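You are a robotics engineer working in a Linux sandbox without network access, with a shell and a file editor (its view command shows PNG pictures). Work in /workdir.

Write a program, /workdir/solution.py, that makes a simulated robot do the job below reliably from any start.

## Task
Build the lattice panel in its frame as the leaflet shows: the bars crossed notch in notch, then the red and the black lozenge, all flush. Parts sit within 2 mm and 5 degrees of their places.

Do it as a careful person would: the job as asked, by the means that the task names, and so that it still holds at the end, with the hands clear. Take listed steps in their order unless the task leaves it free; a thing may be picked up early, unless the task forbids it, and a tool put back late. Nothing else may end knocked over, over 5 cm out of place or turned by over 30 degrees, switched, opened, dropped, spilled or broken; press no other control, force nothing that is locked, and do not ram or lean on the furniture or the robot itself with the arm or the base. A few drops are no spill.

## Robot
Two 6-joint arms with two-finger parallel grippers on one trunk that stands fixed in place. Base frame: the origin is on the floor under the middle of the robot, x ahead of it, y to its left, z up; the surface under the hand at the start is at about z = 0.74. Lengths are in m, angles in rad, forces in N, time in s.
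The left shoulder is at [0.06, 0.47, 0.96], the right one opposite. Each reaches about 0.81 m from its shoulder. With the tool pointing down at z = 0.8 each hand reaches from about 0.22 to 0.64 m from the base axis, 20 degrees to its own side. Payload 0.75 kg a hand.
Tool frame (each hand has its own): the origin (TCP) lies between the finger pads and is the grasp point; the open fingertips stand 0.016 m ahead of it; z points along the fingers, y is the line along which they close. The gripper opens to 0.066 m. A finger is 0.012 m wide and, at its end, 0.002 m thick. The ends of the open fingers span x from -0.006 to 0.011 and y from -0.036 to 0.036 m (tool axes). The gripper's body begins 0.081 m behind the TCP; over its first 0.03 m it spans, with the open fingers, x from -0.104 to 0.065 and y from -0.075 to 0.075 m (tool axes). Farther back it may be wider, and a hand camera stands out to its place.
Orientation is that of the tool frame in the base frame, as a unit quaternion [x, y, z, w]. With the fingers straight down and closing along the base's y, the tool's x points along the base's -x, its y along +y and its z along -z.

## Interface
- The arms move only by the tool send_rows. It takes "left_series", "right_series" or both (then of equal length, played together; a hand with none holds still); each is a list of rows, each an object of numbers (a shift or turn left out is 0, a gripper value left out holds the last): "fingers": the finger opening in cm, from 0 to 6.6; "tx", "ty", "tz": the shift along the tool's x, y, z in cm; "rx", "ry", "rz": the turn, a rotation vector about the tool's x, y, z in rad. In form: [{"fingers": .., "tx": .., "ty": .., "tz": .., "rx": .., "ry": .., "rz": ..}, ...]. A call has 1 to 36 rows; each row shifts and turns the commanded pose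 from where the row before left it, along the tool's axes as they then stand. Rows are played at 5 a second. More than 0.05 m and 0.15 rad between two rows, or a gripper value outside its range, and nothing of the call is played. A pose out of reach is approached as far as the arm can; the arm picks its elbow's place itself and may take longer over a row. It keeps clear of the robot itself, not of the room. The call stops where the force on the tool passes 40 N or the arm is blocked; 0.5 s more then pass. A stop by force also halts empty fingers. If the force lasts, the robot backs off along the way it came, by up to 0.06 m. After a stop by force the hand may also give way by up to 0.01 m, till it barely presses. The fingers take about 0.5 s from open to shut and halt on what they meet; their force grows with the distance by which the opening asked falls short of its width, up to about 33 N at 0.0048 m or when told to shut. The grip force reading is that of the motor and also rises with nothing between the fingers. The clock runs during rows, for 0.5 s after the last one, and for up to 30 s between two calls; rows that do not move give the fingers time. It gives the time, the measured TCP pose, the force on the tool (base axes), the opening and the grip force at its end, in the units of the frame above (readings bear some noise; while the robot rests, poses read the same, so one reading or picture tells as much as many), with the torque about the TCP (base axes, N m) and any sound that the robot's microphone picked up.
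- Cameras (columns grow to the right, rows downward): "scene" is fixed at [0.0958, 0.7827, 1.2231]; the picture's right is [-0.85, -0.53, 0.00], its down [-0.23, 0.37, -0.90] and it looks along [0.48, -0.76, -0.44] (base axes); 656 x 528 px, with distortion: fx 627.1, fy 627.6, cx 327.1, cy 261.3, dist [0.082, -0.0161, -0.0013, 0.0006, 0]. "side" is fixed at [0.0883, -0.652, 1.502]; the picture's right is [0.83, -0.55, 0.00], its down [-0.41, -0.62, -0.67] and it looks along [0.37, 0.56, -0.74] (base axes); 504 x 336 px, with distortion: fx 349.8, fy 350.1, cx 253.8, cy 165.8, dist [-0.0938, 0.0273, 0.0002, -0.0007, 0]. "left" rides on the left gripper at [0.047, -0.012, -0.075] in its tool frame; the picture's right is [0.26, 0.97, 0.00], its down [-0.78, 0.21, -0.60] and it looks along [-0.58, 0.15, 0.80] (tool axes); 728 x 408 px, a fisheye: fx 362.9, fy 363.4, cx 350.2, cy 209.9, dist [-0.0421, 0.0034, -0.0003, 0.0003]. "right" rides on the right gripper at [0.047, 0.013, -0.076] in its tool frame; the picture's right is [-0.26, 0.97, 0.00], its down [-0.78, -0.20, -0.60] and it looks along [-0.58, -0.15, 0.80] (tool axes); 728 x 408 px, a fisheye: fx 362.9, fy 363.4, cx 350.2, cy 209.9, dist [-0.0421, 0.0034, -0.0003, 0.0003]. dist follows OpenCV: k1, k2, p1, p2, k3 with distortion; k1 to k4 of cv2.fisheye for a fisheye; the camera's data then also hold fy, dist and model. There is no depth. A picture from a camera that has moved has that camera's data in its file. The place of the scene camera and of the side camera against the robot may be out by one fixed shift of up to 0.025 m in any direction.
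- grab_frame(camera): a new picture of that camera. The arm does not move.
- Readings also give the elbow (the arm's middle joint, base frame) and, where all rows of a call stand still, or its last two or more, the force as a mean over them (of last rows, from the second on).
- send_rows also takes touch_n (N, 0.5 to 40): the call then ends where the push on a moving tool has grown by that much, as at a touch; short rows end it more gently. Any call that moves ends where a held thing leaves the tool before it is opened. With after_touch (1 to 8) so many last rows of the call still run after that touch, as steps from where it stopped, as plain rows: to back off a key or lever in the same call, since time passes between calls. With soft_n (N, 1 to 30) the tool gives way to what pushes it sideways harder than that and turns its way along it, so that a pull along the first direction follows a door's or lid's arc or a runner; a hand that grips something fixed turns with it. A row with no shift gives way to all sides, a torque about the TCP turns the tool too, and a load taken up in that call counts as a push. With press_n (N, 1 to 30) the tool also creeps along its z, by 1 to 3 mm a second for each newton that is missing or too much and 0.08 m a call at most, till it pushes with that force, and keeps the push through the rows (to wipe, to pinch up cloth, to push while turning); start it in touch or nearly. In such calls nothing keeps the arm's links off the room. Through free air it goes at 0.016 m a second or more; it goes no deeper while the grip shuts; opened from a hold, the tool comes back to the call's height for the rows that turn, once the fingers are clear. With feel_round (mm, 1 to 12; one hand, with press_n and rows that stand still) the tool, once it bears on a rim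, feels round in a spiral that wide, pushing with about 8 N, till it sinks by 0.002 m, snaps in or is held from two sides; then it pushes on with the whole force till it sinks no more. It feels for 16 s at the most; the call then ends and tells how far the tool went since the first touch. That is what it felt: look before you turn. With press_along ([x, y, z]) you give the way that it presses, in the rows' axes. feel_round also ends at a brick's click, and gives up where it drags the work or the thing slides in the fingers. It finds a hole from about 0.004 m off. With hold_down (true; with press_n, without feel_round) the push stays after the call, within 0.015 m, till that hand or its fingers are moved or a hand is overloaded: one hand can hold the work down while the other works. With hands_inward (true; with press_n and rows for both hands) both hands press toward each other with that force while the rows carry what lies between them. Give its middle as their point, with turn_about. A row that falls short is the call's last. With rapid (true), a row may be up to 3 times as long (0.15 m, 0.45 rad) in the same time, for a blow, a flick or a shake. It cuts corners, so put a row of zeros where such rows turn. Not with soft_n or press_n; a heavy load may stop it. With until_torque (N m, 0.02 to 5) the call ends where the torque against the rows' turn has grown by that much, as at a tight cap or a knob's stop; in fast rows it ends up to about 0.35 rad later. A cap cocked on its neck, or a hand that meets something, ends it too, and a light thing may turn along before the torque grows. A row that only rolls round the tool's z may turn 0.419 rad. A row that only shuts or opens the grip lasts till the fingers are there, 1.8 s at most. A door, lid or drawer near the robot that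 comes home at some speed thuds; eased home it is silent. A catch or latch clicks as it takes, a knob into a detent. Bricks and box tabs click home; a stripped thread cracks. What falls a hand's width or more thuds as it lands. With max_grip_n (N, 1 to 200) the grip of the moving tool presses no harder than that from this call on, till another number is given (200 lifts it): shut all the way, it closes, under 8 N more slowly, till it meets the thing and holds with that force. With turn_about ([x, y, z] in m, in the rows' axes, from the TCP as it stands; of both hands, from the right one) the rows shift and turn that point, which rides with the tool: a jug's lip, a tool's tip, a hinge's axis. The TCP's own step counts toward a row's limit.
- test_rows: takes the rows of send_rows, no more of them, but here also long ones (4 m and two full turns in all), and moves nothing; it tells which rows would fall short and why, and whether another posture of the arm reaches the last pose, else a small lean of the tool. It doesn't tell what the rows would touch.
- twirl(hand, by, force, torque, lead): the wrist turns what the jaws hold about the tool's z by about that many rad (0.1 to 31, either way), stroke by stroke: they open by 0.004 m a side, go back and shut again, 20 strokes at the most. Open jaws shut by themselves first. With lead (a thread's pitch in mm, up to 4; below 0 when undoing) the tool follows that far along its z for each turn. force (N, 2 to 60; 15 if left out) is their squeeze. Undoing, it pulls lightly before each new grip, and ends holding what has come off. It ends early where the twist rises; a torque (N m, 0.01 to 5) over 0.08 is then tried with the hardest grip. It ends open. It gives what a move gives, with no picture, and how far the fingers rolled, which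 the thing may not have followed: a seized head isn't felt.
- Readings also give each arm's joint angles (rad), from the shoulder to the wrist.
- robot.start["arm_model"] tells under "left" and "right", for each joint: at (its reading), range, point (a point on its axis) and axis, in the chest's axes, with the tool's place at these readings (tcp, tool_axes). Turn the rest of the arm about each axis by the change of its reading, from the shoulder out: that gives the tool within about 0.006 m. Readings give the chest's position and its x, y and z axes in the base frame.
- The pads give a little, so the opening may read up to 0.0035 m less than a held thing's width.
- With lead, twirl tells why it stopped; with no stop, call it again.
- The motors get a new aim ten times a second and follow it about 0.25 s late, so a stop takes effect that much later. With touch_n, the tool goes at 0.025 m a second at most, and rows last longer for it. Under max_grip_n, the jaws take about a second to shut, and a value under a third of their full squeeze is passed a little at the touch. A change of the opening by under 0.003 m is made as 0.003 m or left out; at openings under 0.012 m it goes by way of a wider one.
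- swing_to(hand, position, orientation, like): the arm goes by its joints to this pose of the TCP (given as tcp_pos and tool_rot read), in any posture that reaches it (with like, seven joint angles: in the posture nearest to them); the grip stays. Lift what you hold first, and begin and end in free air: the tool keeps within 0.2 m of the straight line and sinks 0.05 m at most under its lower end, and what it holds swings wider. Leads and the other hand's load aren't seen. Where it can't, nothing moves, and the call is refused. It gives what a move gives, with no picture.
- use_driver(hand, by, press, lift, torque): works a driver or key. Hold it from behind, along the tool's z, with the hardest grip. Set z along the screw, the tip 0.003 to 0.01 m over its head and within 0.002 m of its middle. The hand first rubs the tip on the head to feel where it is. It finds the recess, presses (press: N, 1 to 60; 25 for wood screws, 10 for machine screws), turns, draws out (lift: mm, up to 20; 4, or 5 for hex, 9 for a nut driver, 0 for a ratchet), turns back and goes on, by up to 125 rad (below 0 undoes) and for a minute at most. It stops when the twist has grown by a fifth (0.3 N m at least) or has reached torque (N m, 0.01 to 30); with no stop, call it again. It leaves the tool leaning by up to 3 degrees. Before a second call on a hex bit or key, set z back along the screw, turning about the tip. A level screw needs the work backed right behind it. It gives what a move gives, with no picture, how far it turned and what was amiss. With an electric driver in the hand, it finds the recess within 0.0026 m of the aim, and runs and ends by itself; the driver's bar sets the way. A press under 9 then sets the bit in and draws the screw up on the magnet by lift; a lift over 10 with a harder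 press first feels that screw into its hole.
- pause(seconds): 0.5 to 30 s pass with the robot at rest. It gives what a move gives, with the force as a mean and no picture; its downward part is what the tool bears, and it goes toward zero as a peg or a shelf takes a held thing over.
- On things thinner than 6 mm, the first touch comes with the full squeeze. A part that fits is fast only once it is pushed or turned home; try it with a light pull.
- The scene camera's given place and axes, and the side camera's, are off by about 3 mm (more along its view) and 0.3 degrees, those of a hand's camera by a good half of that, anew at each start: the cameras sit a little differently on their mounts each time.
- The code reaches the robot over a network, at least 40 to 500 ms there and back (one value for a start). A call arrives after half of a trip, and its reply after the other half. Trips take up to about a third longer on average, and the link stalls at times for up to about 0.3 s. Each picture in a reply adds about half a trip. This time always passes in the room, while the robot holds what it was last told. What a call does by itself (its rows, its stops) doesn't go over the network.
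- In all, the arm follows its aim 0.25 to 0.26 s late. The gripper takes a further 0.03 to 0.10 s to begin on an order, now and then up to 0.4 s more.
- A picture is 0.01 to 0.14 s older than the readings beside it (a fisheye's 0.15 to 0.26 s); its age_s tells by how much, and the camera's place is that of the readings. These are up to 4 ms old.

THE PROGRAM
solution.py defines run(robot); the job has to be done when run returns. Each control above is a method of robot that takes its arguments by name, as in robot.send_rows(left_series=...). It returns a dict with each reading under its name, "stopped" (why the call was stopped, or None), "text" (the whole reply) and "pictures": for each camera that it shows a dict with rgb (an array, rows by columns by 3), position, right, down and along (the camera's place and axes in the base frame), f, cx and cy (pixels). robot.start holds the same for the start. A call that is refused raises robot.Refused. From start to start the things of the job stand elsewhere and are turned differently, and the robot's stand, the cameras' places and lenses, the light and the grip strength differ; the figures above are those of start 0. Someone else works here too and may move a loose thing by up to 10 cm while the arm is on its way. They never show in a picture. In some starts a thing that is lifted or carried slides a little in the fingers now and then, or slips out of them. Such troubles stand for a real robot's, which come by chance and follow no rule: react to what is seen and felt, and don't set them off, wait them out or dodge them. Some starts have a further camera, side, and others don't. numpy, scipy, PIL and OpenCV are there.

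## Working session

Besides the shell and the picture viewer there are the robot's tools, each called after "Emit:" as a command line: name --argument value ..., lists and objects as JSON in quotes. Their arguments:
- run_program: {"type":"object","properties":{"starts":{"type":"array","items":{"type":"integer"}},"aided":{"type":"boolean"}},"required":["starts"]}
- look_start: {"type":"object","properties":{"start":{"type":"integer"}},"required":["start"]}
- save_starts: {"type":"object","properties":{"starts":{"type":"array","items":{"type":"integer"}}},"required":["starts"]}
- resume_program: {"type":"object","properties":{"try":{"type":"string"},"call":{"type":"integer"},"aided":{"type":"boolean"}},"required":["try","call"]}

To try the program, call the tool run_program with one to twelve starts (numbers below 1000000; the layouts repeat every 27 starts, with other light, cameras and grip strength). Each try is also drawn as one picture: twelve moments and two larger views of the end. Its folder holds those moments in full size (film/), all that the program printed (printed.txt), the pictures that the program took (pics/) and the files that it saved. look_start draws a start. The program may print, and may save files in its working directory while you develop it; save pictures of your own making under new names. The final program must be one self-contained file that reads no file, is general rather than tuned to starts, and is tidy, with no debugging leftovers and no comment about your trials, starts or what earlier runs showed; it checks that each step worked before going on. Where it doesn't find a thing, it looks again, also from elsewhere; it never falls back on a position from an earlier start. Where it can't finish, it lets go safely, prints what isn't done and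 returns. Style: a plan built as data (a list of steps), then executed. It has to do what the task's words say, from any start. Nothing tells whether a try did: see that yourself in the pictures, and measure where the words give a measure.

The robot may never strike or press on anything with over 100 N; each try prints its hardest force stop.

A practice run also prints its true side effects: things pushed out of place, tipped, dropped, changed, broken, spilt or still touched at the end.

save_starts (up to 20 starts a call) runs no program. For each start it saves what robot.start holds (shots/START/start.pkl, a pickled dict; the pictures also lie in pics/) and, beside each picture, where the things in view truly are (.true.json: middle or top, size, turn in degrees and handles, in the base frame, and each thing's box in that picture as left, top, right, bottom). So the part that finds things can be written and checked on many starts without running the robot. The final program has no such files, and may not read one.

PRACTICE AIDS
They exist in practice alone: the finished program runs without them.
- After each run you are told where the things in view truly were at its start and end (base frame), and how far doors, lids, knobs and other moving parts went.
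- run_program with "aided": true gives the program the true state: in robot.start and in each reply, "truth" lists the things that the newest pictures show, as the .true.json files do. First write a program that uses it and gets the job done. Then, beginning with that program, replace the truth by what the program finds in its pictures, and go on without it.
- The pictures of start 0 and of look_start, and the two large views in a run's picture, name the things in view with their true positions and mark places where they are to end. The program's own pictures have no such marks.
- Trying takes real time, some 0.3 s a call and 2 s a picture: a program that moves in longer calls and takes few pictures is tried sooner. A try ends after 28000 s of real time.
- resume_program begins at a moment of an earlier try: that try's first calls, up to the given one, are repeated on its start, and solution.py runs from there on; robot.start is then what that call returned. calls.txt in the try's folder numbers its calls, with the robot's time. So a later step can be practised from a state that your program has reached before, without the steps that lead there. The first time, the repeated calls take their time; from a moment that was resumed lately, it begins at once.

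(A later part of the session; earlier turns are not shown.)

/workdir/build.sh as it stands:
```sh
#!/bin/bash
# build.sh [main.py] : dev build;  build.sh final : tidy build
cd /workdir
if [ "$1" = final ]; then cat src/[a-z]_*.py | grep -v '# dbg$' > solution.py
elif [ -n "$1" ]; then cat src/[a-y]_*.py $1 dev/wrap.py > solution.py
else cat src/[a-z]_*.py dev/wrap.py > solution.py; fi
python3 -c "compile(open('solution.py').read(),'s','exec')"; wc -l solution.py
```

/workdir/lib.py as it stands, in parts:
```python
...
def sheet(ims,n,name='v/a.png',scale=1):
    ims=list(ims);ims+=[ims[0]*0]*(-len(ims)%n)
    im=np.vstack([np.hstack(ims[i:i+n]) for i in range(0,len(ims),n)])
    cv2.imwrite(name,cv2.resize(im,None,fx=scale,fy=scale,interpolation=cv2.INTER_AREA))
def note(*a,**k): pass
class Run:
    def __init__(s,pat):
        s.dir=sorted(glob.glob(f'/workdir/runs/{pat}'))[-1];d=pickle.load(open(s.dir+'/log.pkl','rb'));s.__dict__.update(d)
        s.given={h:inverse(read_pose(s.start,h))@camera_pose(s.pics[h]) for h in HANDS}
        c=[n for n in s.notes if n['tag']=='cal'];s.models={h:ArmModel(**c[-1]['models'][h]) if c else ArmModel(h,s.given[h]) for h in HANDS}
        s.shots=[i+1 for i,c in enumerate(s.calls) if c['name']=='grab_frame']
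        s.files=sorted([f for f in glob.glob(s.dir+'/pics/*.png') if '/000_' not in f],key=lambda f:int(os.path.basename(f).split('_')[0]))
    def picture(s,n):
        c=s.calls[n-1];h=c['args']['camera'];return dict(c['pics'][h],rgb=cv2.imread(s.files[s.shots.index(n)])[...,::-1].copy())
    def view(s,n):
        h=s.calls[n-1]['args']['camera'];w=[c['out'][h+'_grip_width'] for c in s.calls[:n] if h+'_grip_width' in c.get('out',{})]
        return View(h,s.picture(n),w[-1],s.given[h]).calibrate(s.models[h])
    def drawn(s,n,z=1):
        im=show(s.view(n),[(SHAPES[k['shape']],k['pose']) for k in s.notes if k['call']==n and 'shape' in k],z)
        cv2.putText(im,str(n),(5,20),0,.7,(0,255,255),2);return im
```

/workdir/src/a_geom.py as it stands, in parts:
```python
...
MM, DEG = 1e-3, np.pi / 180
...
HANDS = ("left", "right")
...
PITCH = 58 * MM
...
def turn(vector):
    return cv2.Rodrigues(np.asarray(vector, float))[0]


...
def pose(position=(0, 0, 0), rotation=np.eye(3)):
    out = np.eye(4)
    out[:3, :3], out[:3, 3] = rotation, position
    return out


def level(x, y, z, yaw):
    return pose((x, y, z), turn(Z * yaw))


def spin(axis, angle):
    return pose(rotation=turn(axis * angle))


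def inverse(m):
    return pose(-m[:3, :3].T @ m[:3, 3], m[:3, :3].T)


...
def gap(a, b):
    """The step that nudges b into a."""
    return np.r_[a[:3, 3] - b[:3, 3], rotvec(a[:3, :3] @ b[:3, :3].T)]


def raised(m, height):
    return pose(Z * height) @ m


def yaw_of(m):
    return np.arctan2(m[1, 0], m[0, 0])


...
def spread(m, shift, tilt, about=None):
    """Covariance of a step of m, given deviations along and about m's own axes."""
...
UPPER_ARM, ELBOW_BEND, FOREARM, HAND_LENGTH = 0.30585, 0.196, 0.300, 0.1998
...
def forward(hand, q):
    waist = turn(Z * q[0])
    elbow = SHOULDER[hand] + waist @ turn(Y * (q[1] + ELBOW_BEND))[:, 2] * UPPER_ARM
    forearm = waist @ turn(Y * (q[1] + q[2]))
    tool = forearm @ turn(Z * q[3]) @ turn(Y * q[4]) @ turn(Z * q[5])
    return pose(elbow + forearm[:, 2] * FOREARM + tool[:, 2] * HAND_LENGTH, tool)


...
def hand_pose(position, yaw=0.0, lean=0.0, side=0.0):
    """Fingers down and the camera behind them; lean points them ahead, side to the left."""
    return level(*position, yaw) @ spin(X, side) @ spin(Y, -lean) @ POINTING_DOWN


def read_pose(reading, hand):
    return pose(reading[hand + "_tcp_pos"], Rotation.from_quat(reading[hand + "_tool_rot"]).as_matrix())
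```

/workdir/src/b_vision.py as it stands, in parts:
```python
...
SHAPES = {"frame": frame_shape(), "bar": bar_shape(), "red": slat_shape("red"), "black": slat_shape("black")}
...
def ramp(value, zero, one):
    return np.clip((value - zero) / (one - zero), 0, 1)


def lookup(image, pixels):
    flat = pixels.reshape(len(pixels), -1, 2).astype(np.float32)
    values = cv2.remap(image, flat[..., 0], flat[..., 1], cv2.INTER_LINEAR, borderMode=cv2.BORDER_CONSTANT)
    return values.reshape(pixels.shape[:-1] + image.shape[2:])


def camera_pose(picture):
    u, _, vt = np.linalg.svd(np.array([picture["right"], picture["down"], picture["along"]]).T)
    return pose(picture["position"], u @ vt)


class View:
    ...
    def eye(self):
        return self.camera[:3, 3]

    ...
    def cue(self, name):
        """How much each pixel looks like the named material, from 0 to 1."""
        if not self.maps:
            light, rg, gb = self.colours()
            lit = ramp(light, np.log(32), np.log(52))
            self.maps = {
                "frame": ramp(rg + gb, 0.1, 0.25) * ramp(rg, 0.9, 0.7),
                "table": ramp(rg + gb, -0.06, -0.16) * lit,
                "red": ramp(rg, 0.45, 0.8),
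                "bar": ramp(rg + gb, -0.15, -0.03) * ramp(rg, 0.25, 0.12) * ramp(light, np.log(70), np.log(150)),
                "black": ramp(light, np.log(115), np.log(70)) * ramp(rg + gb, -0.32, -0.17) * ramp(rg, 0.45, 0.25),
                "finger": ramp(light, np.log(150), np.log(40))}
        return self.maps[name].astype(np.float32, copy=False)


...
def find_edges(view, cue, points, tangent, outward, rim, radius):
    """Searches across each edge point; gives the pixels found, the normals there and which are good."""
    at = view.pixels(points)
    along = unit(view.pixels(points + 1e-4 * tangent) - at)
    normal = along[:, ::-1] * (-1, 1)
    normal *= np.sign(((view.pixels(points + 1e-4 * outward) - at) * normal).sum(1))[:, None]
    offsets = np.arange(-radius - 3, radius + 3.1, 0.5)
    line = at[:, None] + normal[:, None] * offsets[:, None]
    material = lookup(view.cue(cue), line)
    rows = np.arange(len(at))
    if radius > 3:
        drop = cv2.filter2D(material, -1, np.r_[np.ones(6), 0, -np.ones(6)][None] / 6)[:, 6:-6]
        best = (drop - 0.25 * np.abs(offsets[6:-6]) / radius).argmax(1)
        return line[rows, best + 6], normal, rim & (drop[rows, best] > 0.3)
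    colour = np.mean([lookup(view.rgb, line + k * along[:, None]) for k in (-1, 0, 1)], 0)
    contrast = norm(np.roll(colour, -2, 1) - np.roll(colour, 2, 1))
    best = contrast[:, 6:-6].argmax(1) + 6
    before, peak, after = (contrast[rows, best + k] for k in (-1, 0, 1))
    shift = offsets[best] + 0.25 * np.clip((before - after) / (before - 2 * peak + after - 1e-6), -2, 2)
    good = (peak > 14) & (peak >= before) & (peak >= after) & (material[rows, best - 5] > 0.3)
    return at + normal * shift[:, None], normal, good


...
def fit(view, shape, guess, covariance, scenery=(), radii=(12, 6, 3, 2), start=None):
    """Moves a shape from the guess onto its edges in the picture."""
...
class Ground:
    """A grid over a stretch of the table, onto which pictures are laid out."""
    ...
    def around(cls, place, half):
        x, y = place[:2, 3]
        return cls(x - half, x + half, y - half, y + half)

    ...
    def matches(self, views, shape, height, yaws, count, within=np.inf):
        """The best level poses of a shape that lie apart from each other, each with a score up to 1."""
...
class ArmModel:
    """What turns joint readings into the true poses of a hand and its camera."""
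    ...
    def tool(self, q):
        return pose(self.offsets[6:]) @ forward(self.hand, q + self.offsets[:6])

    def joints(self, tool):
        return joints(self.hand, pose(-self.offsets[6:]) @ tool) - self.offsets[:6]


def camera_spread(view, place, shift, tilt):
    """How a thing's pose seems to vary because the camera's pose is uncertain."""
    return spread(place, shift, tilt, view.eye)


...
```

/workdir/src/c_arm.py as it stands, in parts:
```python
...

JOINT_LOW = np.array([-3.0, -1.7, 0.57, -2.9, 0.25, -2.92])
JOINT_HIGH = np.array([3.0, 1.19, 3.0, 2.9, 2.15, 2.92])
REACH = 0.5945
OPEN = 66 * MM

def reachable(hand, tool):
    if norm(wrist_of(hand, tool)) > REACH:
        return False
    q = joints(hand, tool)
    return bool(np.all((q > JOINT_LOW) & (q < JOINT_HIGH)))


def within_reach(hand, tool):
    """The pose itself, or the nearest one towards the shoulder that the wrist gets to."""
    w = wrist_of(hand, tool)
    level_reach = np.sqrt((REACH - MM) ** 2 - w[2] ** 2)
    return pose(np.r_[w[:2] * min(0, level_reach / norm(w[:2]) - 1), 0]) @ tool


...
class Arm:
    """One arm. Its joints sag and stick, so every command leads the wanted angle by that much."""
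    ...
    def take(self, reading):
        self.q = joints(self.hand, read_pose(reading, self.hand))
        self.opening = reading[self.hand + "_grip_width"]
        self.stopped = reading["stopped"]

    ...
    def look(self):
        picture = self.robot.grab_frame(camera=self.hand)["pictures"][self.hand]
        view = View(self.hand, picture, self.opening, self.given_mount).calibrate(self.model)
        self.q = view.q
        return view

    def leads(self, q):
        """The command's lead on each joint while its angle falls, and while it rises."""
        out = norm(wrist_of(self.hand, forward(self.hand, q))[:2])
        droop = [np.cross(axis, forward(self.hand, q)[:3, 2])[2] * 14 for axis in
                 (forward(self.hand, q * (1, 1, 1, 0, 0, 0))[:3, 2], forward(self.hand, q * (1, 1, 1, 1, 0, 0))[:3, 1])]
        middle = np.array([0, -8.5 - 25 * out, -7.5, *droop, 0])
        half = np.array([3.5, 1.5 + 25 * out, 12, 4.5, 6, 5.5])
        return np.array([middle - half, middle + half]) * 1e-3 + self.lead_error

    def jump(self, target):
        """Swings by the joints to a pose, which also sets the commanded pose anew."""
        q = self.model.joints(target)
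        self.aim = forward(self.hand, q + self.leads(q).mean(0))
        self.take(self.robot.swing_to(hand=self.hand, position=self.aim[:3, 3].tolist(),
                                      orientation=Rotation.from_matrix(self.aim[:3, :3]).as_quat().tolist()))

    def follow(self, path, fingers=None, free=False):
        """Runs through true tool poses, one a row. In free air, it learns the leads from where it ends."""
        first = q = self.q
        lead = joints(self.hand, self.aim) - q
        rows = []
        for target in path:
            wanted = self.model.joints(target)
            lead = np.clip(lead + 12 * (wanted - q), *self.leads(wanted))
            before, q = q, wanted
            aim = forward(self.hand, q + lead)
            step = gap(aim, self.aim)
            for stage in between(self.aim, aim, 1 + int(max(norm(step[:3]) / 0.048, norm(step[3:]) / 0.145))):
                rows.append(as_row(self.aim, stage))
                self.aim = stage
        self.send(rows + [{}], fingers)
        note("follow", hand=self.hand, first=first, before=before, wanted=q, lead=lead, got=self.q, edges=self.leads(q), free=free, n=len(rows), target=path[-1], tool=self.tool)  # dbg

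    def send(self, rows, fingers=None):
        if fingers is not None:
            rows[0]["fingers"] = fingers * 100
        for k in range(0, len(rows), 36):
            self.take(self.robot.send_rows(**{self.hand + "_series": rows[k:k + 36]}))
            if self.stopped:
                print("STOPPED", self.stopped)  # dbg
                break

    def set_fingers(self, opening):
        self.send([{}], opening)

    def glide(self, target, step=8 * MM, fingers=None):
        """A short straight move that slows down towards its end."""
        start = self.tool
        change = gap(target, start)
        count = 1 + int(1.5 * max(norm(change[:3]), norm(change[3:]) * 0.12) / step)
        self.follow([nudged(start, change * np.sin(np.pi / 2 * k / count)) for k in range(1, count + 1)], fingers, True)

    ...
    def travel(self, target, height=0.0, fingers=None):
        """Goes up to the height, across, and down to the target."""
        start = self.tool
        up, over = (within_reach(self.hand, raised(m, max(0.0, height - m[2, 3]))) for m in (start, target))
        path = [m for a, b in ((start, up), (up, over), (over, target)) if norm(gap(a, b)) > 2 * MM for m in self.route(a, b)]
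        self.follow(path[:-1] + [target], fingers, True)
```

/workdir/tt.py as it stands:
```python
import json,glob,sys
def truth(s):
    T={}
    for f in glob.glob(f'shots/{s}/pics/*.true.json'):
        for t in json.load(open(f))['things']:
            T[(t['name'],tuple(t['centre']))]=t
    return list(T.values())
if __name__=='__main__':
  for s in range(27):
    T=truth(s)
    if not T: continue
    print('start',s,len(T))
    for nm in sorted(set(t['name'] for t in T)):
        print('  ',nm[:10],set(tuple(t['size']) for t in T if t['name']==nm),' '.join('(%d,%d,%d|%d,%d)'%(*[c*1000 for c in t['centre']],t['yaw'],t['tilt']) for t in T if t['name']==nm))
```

```bash
cd /workdir; python3 - <<'E'
s=open('src/c_arm.py').read()
a=s.index('    def leads(self, q):');b=s.index('    def jump(')
s=s[:a]+'''    def leads(self, q):
        """The command's lead on each joint while its angle falls, and while it rises."""
        upper, fore = np.sin(q[1] + ELBOW_BEND), np.sin(q[1] + q[2])
        middle = np.array([0, -1 - 17 * upper - 9 * fore, -6.5, 0, 0, 0])
        half = np.array([2.4, 11.5 + 7.5 * upper - 3 * fore, 6, 2.2, 3.5, 2.5])
        return np.array([middle - half, middle + half]) * 1e-3 + self.lead_error

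'''+s[b:]
s=s.replace('''            wanted = self.model.joints(target)
''','''            wanted = self.model.joints(within_reach(self.hand, target, FULL_REACH)).clip(*JOINT_RANGE)
''')
s=s.replace('''        self.send(rows + [{}], fingers)
        note(''','''        self.send(rows + [{}], fingers)
        if free and not self.stopped:
            for j in np.flatnonzero((np.abs(self.q - first) > 3e-3) & (np.abs(q - before) > 1e-4) & (np.abs(q - self.q) < 0.015)):
                edge = int(q[j] > before[j])
                self.lead_error[edge, j] += 0.12 * (lead[j] + q[j] - self.q[j] - self.leads(q)[edge, j])
        note(''')
s=s.replace('''                print("STOPPED", self.stopped)  # dbg
''','''                print("STOPPED", self.stopped)  # dbg
                self.aim = forward(self.hand, self.q)
''')
s=s.replace('''JOINT_LOW = np.array([-3.0, -1.7, 0.57, -2.9, 0.25, -2.92])
JOINT_HIGH = np.array([3.0, 1.19, 3.0, 2.9, 2.15, 2.92])
REACH = 0.5945
''','''JOINT_RANGE = np.array([[-3.03, -1.7, 0.38, -3.0, 0.1, -3.03], [3.03, 1.222, 3.05, 3.0, 2.18, 3.03]])
JOINT_MARGIN = np.array([0.05, 0.035, 0.05, 0.1, 0.04, 0.11])
REACH, FULL_REACH = 0.5945, 0.6025
''')
s=s.replace('np.all((q > JOINT_LOW) & (q < JOINT_HIGH))','np.all((q > JOINT_RANGE[0] + JOINT_MARGIN) & (q < JOINT_RANGE[1] - JOINT_MARGIN))')
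s=s.replace('def within_reach(hand, tool):','def within_reach(hand, tool, reach=REACH):').replace('np.sqrt((REACH - MM) ** 2 - w[2] ** 2)','np.sqrt(reach ** 2 - w[2] ** 2)')
open('src/c_arm.py','w').write(s)
s=open('src/b_vision.py').read()
s=s.replace('''    material = lookup(view.cue(cue), line)
''','''    material = lookup(view.cue("wood" if cue in ("bar", "frame") and radius <= 3 else cue), line)
''').replace('''                "table":''','''                "wood": ramp(rg + gb, -0.05, 0.03),
                "table":''')
open('src/b_vision.py','w').write(s)
E
cat > dev/mkres.py <<'E'
from lib import *
R=Run(sys.argv[1]);n=int(sys.argv[2]);F=[k['pose'] for k in R.notes if k['tag']=='frame' and k['call']<=n]
F=F[-1] if F else [k['frame'] for k in R.notes if k['tag']=='cal'][-1]
L=lambda a:'np.array(%s)'%np.round(a,7).tolist()
print('def resumed(robot):\n    arms={}')
for h in HANDS:
    m=R.models[h]
    print(f"    a=arms['{h}']=Arm.__new__(Arm);a.robot=robot;a.hand='{h}';a.take(robot.start);a.given_mount={L(R.given[h])};a.model=ArmModel('{h}',{L(m.mount)},{L(m.offsets)},{L(m.cast)});a.lead_error=np.zeros((2,6));a.held=None;a.jump(a.tool)")
print(f"    return arms,{L(F)}")
E
./r dev/mkres.py 009_start22 207 > dev/res.py
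cat > dev/x3.py <<'E'
TIP=np.array([3.4,0,15.5])*MM
def grip_pose(offset,height,lean): return hand_pose((offset,0,height),0,lean)@pose(-TIP)
def lying(p): return spread(p,(6,6,1.5),(.3,.3,3))
def run(robot):
    arms,F=resumed(robot);a=arms['left'];B=SHAPES['bar'];FS=SHAPES['frame'];R=SHAPES['red'];rng=np.random.default_rng(0)
    done=[level(x,y,-.01,yaw*DEG)@spin(X,np.pi*(yaw==0)) for x,y,yaw in [(-PITCH,0,-90),(0,0,-90),(PITCH,0,-90),(0,PITCH,0),(0,0,0),(0,-PITCH,0)]]
    scen=lambda:[(B,F@d) for d in done]
    p=level(.297,.043,.7495,-115*DEG);G=grip_pose(-.0034,.001,0)
    a.travel(p@pose((-.015,0,.06))@G,.86,OPEN);v=a.look()
    p0=Ground.around(p,.08).matches([v],R,.752,yaw_of(p)+np.arange(-20,21,4)*DEG,1)[0][1];p=level(*p0[:2,3],.7495,yaw_of(p0))
    f=fit(v,R,p,lying(p));p=f.pose;note('slat',pose=p,shape='red')
    a.travel(raised(p@G,.016),fingers=.024);v=a.look();f=fit(v,R,p,spread(p,(.7,.7,.7),(.2,.2,.5)));p=f.pose;note('slat',pose=p,shape='red')
    a.glide(p@G,5*MM);H=inverse(a.tool)@p;a.set_fingers(0);H=inverse(G)@pose((G@H)[:3,3]*(1,0,1))
    S=level(.029,.029,-.0105,-45*DEG)
    a.travel(raised(F@S@inverse(H),.06),.85)
    at=lambda x,y,z,pitch=0,yaw=0:F@S@pose(np.array([x,y,z])*MM,turn(np.array([0,pitch,yaw])*DEG))@inverse(H)
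    rel=lambda:gap(inverse(F@S)@a.tool@H,np.eye(4))*np.r_[1e3,1e3,1e3,np.ones(3)/DEG]
    for k in range(24):
        v=a.look()
        fh=fit(v,R,v.tool@H,spread(v.tool@H,(1,.5,.5),(1,1,.6)),radii=(8,3,2));H=inverse(v.tool)@fh.pose;note('held',pose=fh.pose,shape='red',H=G@H)
        ff=fit(v,FS,F,camera_spread(v,F,.7,.1)+spread(F,(2,2,.01),(.01,.01,1)),scen()+[(R,fh.pose)]);note('frame',pose=ff.pose,shape='frame');dF=gap(ff.pose,F);F=ff.pose
        x,y=rng.normal(size=2)*.6;log=[]
        a.glide(at(x,y,23),4*MM);log.append(rel())
        a.follow([at(x,y,z) for z in (20,17,14,12)]);log.append(rel())
        for i in range(3):
            if log[-1][2]<17: break
            a.follow([at(x+r*np.cos(t),y+r*np.sin(t),12-2*i) for t,r in zip(np.arange(12)*1.05+i,np.r_[np.linspace(1,2.2,6),np.linspace(2.2,0,6)])]);log.append(rel())
        note('trial',log=log,dF=dF,H=G@H,sup=(fh.support,ff.support))
        if k<2:a.look()
        a.glide(raised(a.tool,.016),8*MM)
E
cat dev/res.py dev/x3.py > dev/tmp.py; ./build.sh dev/tmp.py; tail -2 runs/009_start22/calls.txt
```

```text
754 solution.py
206 280.3 s grab_frame
207 283.9 s send_rows
```

Emit:
resume_program --try "009_start22" --call 207 --aided true

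```text
start 22: the program ran to its end; ended at 425 s after 108 calls; force stops 0; side effects: lattice slat2 is still touched; picture: runs/011_start22/film.png
truly, at the start (base frame, m): lattice frame middle [0.468, 0.164, 0.752], turned -90.0 degrees; notched lattice bar middle [0.562, 0.527, 0.756], turned -3.0 degrees; notched lattice bar middle [0.56, 0.493, 0.756], turned -3.0 degrees; notched lattice bar middle [0.558, 0.459, 0.756], turned -3.0 degrees; notched lattice bar middle [0.556, 0.425, 0.756], turned -3.0 degrees; notched lattice bar middle [0.554, 0.391, 0.756], turned -3.0 degrees; notched lattice bar middle [0.552, 0.357, 0.756], turned -3.0 degrees; red lacquered slat middle [0.62, -0.069, 0.749], turned -115.0 degrees; red lacquered slat middle [0.37, -0.329, 0.749], turned 20.0 degrees; red lacquered slat middle [0.294, 0.043, 0.749], turned 65.0 degrees; red lacquered slat middle [0.316, -0.14, 0.749], turned -16.0 degrees; black lacquered slat middle [0.421, 0.0, 0.749], turned 169.0 degrees; black lacquered slat middle [0.318, -0.287, 0.749], turned 2.0 degrees; black lacquered slat middle [0.629, -0.322, 0.749], turned 56.0 degrees; black lacquered slat middle [0.443, -0.274, 0.743], turned 179.0 degrees; black lacquered slat middle [0.639, -0.183, 0.749], turned 111.0 degrees
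truly, at the end (base frame, m): 
real 334 cpu 3 calls 108
```

```bash
cd /workdir; python3 - <<'E'
s=open('lib.py').read()
s=s.replace("""        s.given={h:inverse(read_pose(s.start,h))@camera_pose(s.pics[h]) for h in HANDS}
        c=[n for n in s.notes if n['tag']=='cal'];s.models={h:ArmModel(**c[-1]['models'][h]) if c else ArmModel(h,s.given[h]) for h in HANDS}
""","""        if base: b=Run(base);s.given,s.models=b.given,b.models
        else:
            s.given={h:inverse(read_pose(s.start,h))@camera_pose(s.pics[h]) for h in HANDS}
            c=[n for n in s.notes if n['tag']=='cal'];s.models={h:ArmModel(**c[-1]['models'][h]) if c else ArmModel(h,s.given[h]) for h in HANDS}
""").replace("def __init__(s,pat):","def __init__(s,pat,base=None):")
s=s.replace("split('_')[0]))\n","split('_')[0]))\n        if base: s.files=s.files[-len(s.shots):]\n")
open('lib.py','w').write(s)
E
./r - <<'E'
from lib import *
np.set_printoptions(precision=1)
R=Run('011_start22','009_start22')
for n in R.notes:
    if n['tag']=='trial': print(' | '.join('%.1f %.1f %.1f (%.1f)'%tuple(l[[0,1,2,5]]) for l in n['log']),' dF',n['dF'][:3]*1e3,'H',gap(n['H'],np.eye(4))*np.r_[1e3,1e3,1e3,57,57,57],'%.1f %.1f'%n['sup'])
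sheet([R.drawn(R.shots[i]) for i in (0,1,2,3)],2)
E
```

```text
-1.1 -0.7 22.6 (0.1) | -0.3 -0.2 13.1 (0.2)  dF [-0.2  0.4  0.6] H [ 0.8  0.1  0.6 -0.1  0.  -0.4] 0.5 1.0
-1.6 -0.5 24.0 (-0.1) | 0.9 -0.3 13.0 (-0.1)  dF [ 0.3 -0.2 -0.2] H [ 0.9  0.   0.6 -0.1  0.  -0.6] 0.7 1.0
-0.9 -0.3 22.7 (0.1) | -0.4 0.2 11.9 (-0.2)  dF [ 0.3 -0.1  0. ] H [ 0.9  0.   0.6 -0.1 -0.1 -0.7] 0.7 1.0
1.5 0.6 23.4 (0.2) | 0.5 -0.1 11.5 (-0.1)  dF [-0.2  0.4 -0. ] H [ 1.   0.   0.6 -0.1 -0.2 -0.7] 0.7 1.0
-0.4 -0.4 23.8 (0.0) | -0.4 -0.7 11.7 (0.0)  dF [-0.1 -0.  -0.2] H [ 0.9  0.   0.5 -0.1 -0.  -0.7] 0.6 1.0
1.5 -0.5 25.5 (-0.2) | -0.3 0.2 11.5 (-0.2)  dF [-0.6  0.2  0.2] H [ 0.7  0.   0.4 -0.1 -0.  -0.7] 0.6 1.0
0.3 -0.7 24.7 (-0.1) | -1.0 -0.2 13.2 (-0.2)  dF [ 0.  -0.1  0. ] H [ 0.9  0.   0.4 -0.1  0.1 -0.7] 0.6 1.0
-0.9 0.3 22.1 (0.0) | -1.3 -0.3 12.9 (0.1)  dF [-0.2  0.4  0.1] H [ 0.9  0.   0.4 -0.1  0.2 -0.6] 0.6 1.0
-0.9 -0.2 22.3 (-0.0) | -0.2 0.3 12.1 (-0.0)  dF [-0.8  0.5 -0.1] H [ 0.9  0.   0.3 -0.1  0.1 -0.7] 0.6 1.0
-1.7 -0.4 21.8 (-0.1) | -0.1 2.6 17.9 (0.4) | -0.1 0.4 11.4 (0.1)  dF [ 0.3  0.  -0. ] H [ 0.9  0.   0.3 -0.   0.1 -0.7] 0.6 1.0
2.1 2.4 24.6 (-0.2) | -0.1 0.2 11.8 (0.1)  dF [-0.2  0.  -0.1] H [ 1.   0.1  0.3 -0.1  0.2 -0.8] 0.6 1.0
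0.5 0.9 23.6 (-0.1) | -0.9 -0.2 12.1 (-0.2)  dF [-0.2  0.1 -0. ] H [ 0.9  0.1  0.3 -0.   0.2 -0.7] 0.6 1.0
1.1 0.4 23.4 (-0.1) | -0.5 0.1 11.7 (-0.1)  dF [-0.7  0.9  0.2] H [ 0.9  0.1  0.2 -0.   0.2 -0.7] 0.6 1.0
-2.7 -0.6 22.8 (0.1) | -1.1 -1.0 11.7 (-0.4)  dF [ 0.6 -0.2  0.8] H [ 0.9  0.1  0.2 -0.1  0.1 -0.6] 0.6 1.0
-0.0 -0.2 21.9 (-0.2) | -0.4 0.6 12.2 (-0.0)  dF [-1.1  0.3 -0.9] H [ 0.9  0.1  0.2 -0.1  0.1 -0.6] 0.6 1.0
-2.8 0.3 21.8 (0.3) | -1.0 -0.1 12.2 (-0.2)  dF [-0.1 -0.1  0.1] H [ 0.9  0.1  0.2 -0.1 -0.  -0.6] 0.6 1.0
-1.7 0.3 22.1 (0.1) | -0.5 0.3 11.6 (0.0)  dF [-0.7  0.8 -0.1] H [ 0.9  0.1  0.2 -0.1 -0.1 -0.7] 0.6 1.0
-1.7 -0.3 21.5 (-0.0) | -0.6 0.1 12.3 (-0.2)  dF [-0.   0.1 -0.1] H [ 0.7  0.1  0.2 -0.1 -0.2 -0.7] 0.6 1.0
0.5 0.9 22.9 (-0.2) | -1.0 -0.5 13.1 (-0.2)  dF [-0.2  0.1  0.3] H [ 0.9  0.1  0.2 -0.1 -0.2 -0.7] 0.6 1.0
-2.6 -0.3 20.8 (0.1) | -0.7 -0.1 11.8 (-0.2)  dF [ 0.  -0.3 -0.2] H [ 0.9  0.1  0.2 -0.1 -0.1 -0.6] 0.6 1.0
1.6 1.4 25.7 (-0.2) | -2.0 1.0 15.1 (0.2)  dF [-0.   0.5 -0. ] H [ 0.9  0.1  0.1 -0.1 -0.1 -0.7] 0.6 1.0
-0.8 1.0 21.8 (0.0) | -0.5 -0.0 12.2 (-0.1)  dF [-0.2 -0.1  0.1] H [ 0.8  0.   0.1 -0.1  0.3 -1.3] 0.4 1.0
-0.1 0.2 22.5 (-0.1) | -1.2 -0.0 12.2 (-0.0)  dF [0.  0.2 0.1] H [ 0.1  0.  -0.  -0.3  0.5 -1.4] 0.5 1.0
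-1.6 1.7 21.6 (0.1) | -0.7 0.6 10.7 (-0.2)  dF [-0.2  0.  -0.1] H [-0.1  0.1 -0.1 -0.2  0.7 -1.5] 0.6 1.0
```

View /workdir/v/a.png

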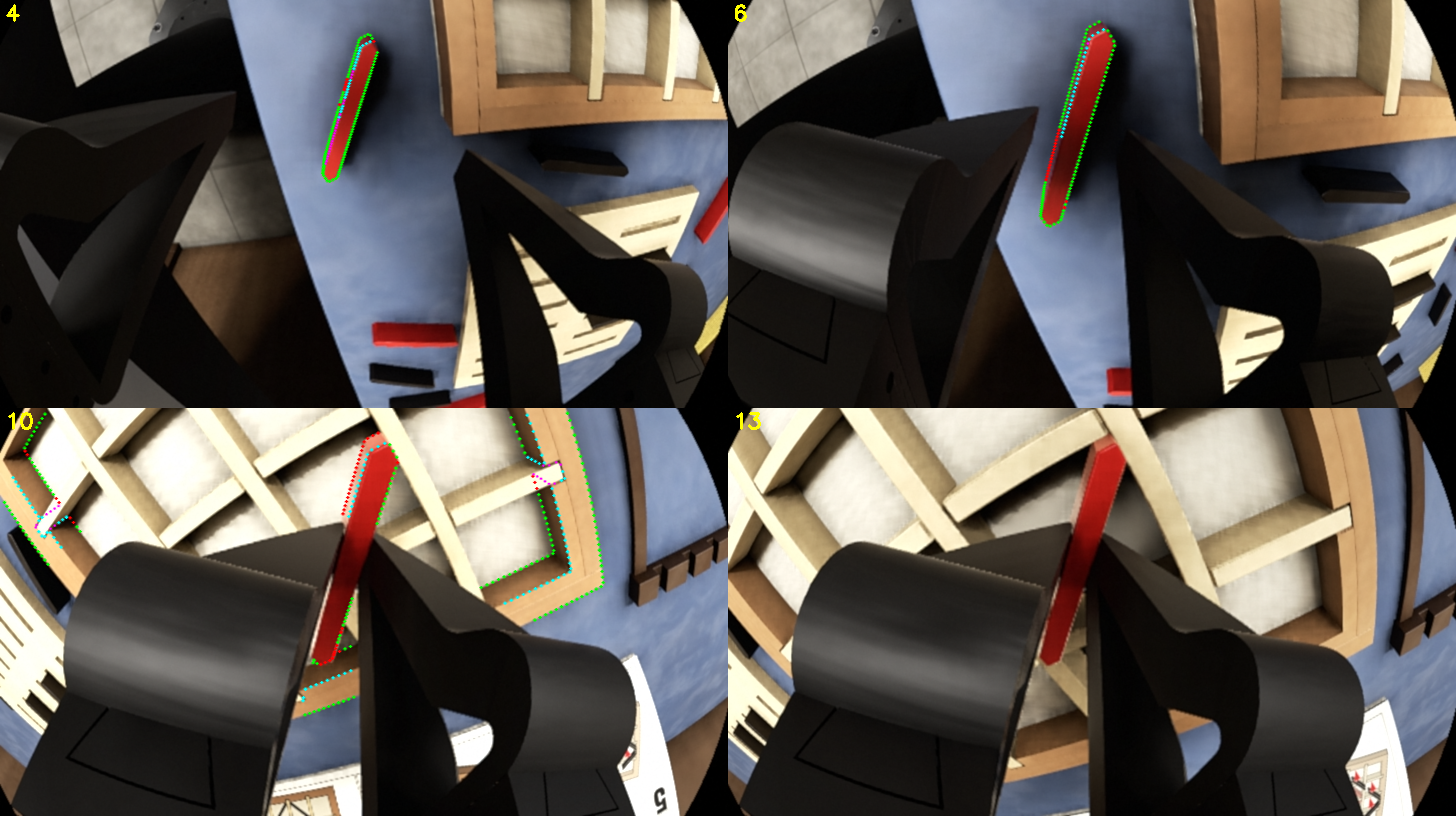

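```bash
cd /workdir; ./r - <<'E'
from lib import *
R=Run('011_start22','009_start22')
def crop(n,x,y,w=110,h=150,z=4,g=.6):
    im=R.picture(R.shots[n])['rgb'][y:y+h,x:x+w,::-1];return cv2.resize((255*(im/255.)**g).astype(np.uint8),None,fx=z,fy=z,interpolation=cv2.INTER_CUBIC)
sheet([crop(1,310,10),crop(2,310,10),crop(0,360,290),crop(1,570,110)],4)
E
```

```text
Traceback (most recent call last):
  File "<stdin>", line 5, in <module>
  File "/workdir/lib.py", line 21, in sheet
    im=np.vstack([np.hstack(ims[i:i+n]) for i in range(0,len(ims),n)])
                  ~~~~~~~~~^^^^^^^^^^^^
ValueError: all the input array dimensions except for the concatenation axis must match exactly, but along dimension 0, the array at index 0 has size 600 and the array at index 2 has size 472
```

View /workdir/v/a.png

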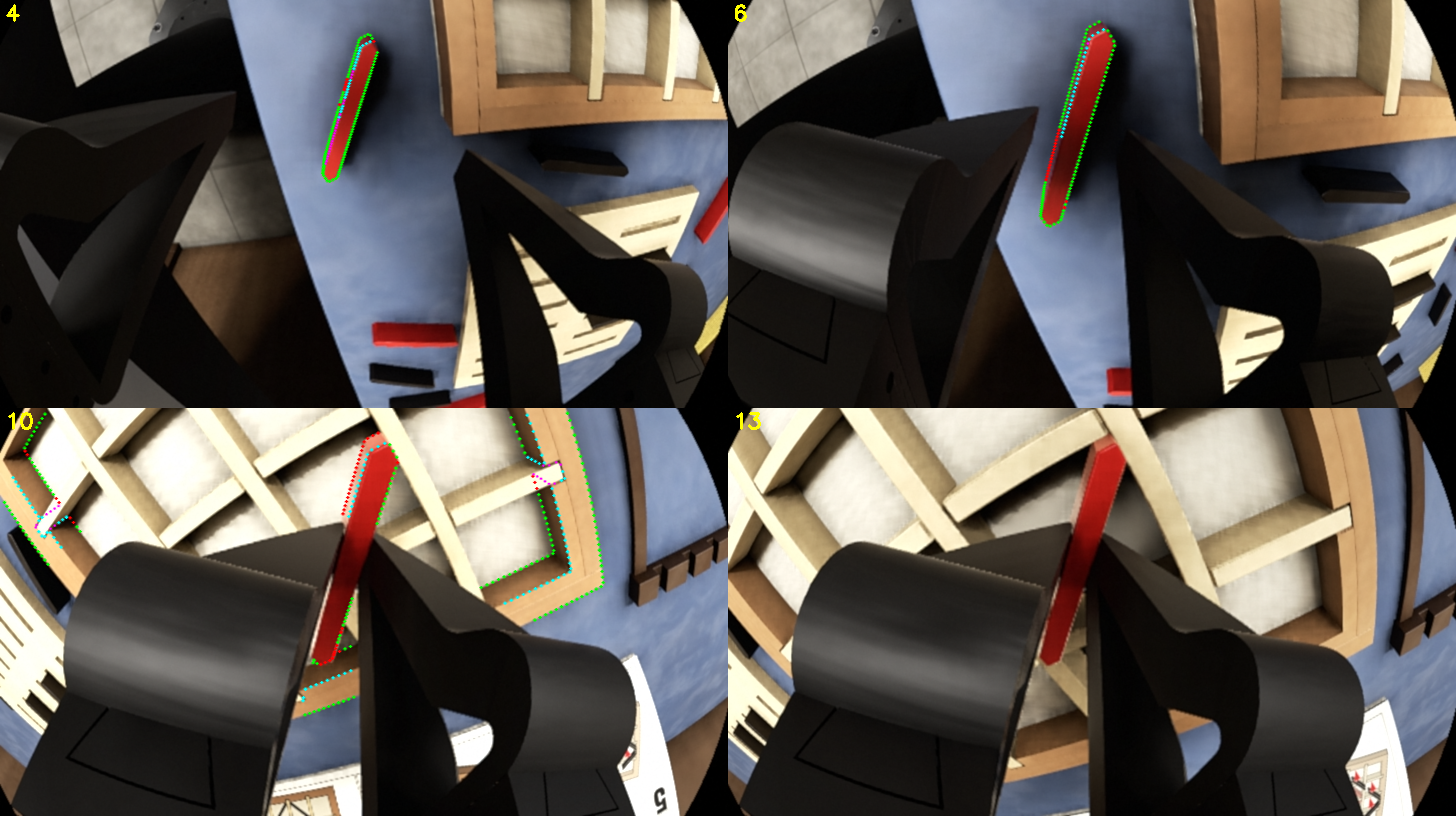

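```bash
cd /workdir; sed -i 's|^cd /workdir; |cd /workdir; rm -f v/a.png; |' r; ./r - <<'E'
from lib import *
R=Run('011_start22','009_start22')
def crop(n,x,y,w=110,h=130,z=3.6,g=.6):
    im=R.picture(R.shots[n])['rgb'][y:y+h,x:x+w,::-1];return cv2.resize((255*(im/255.)**g).astype(np.uint8),None,fx=z,fy=z,interpolation=cv2.INTER_CUBIC)
sheet([crop(1,310,10),crop(2,310,10),crop(0,360,275),crop(1,575,110)],4)
E
```

```text
(no output)
```

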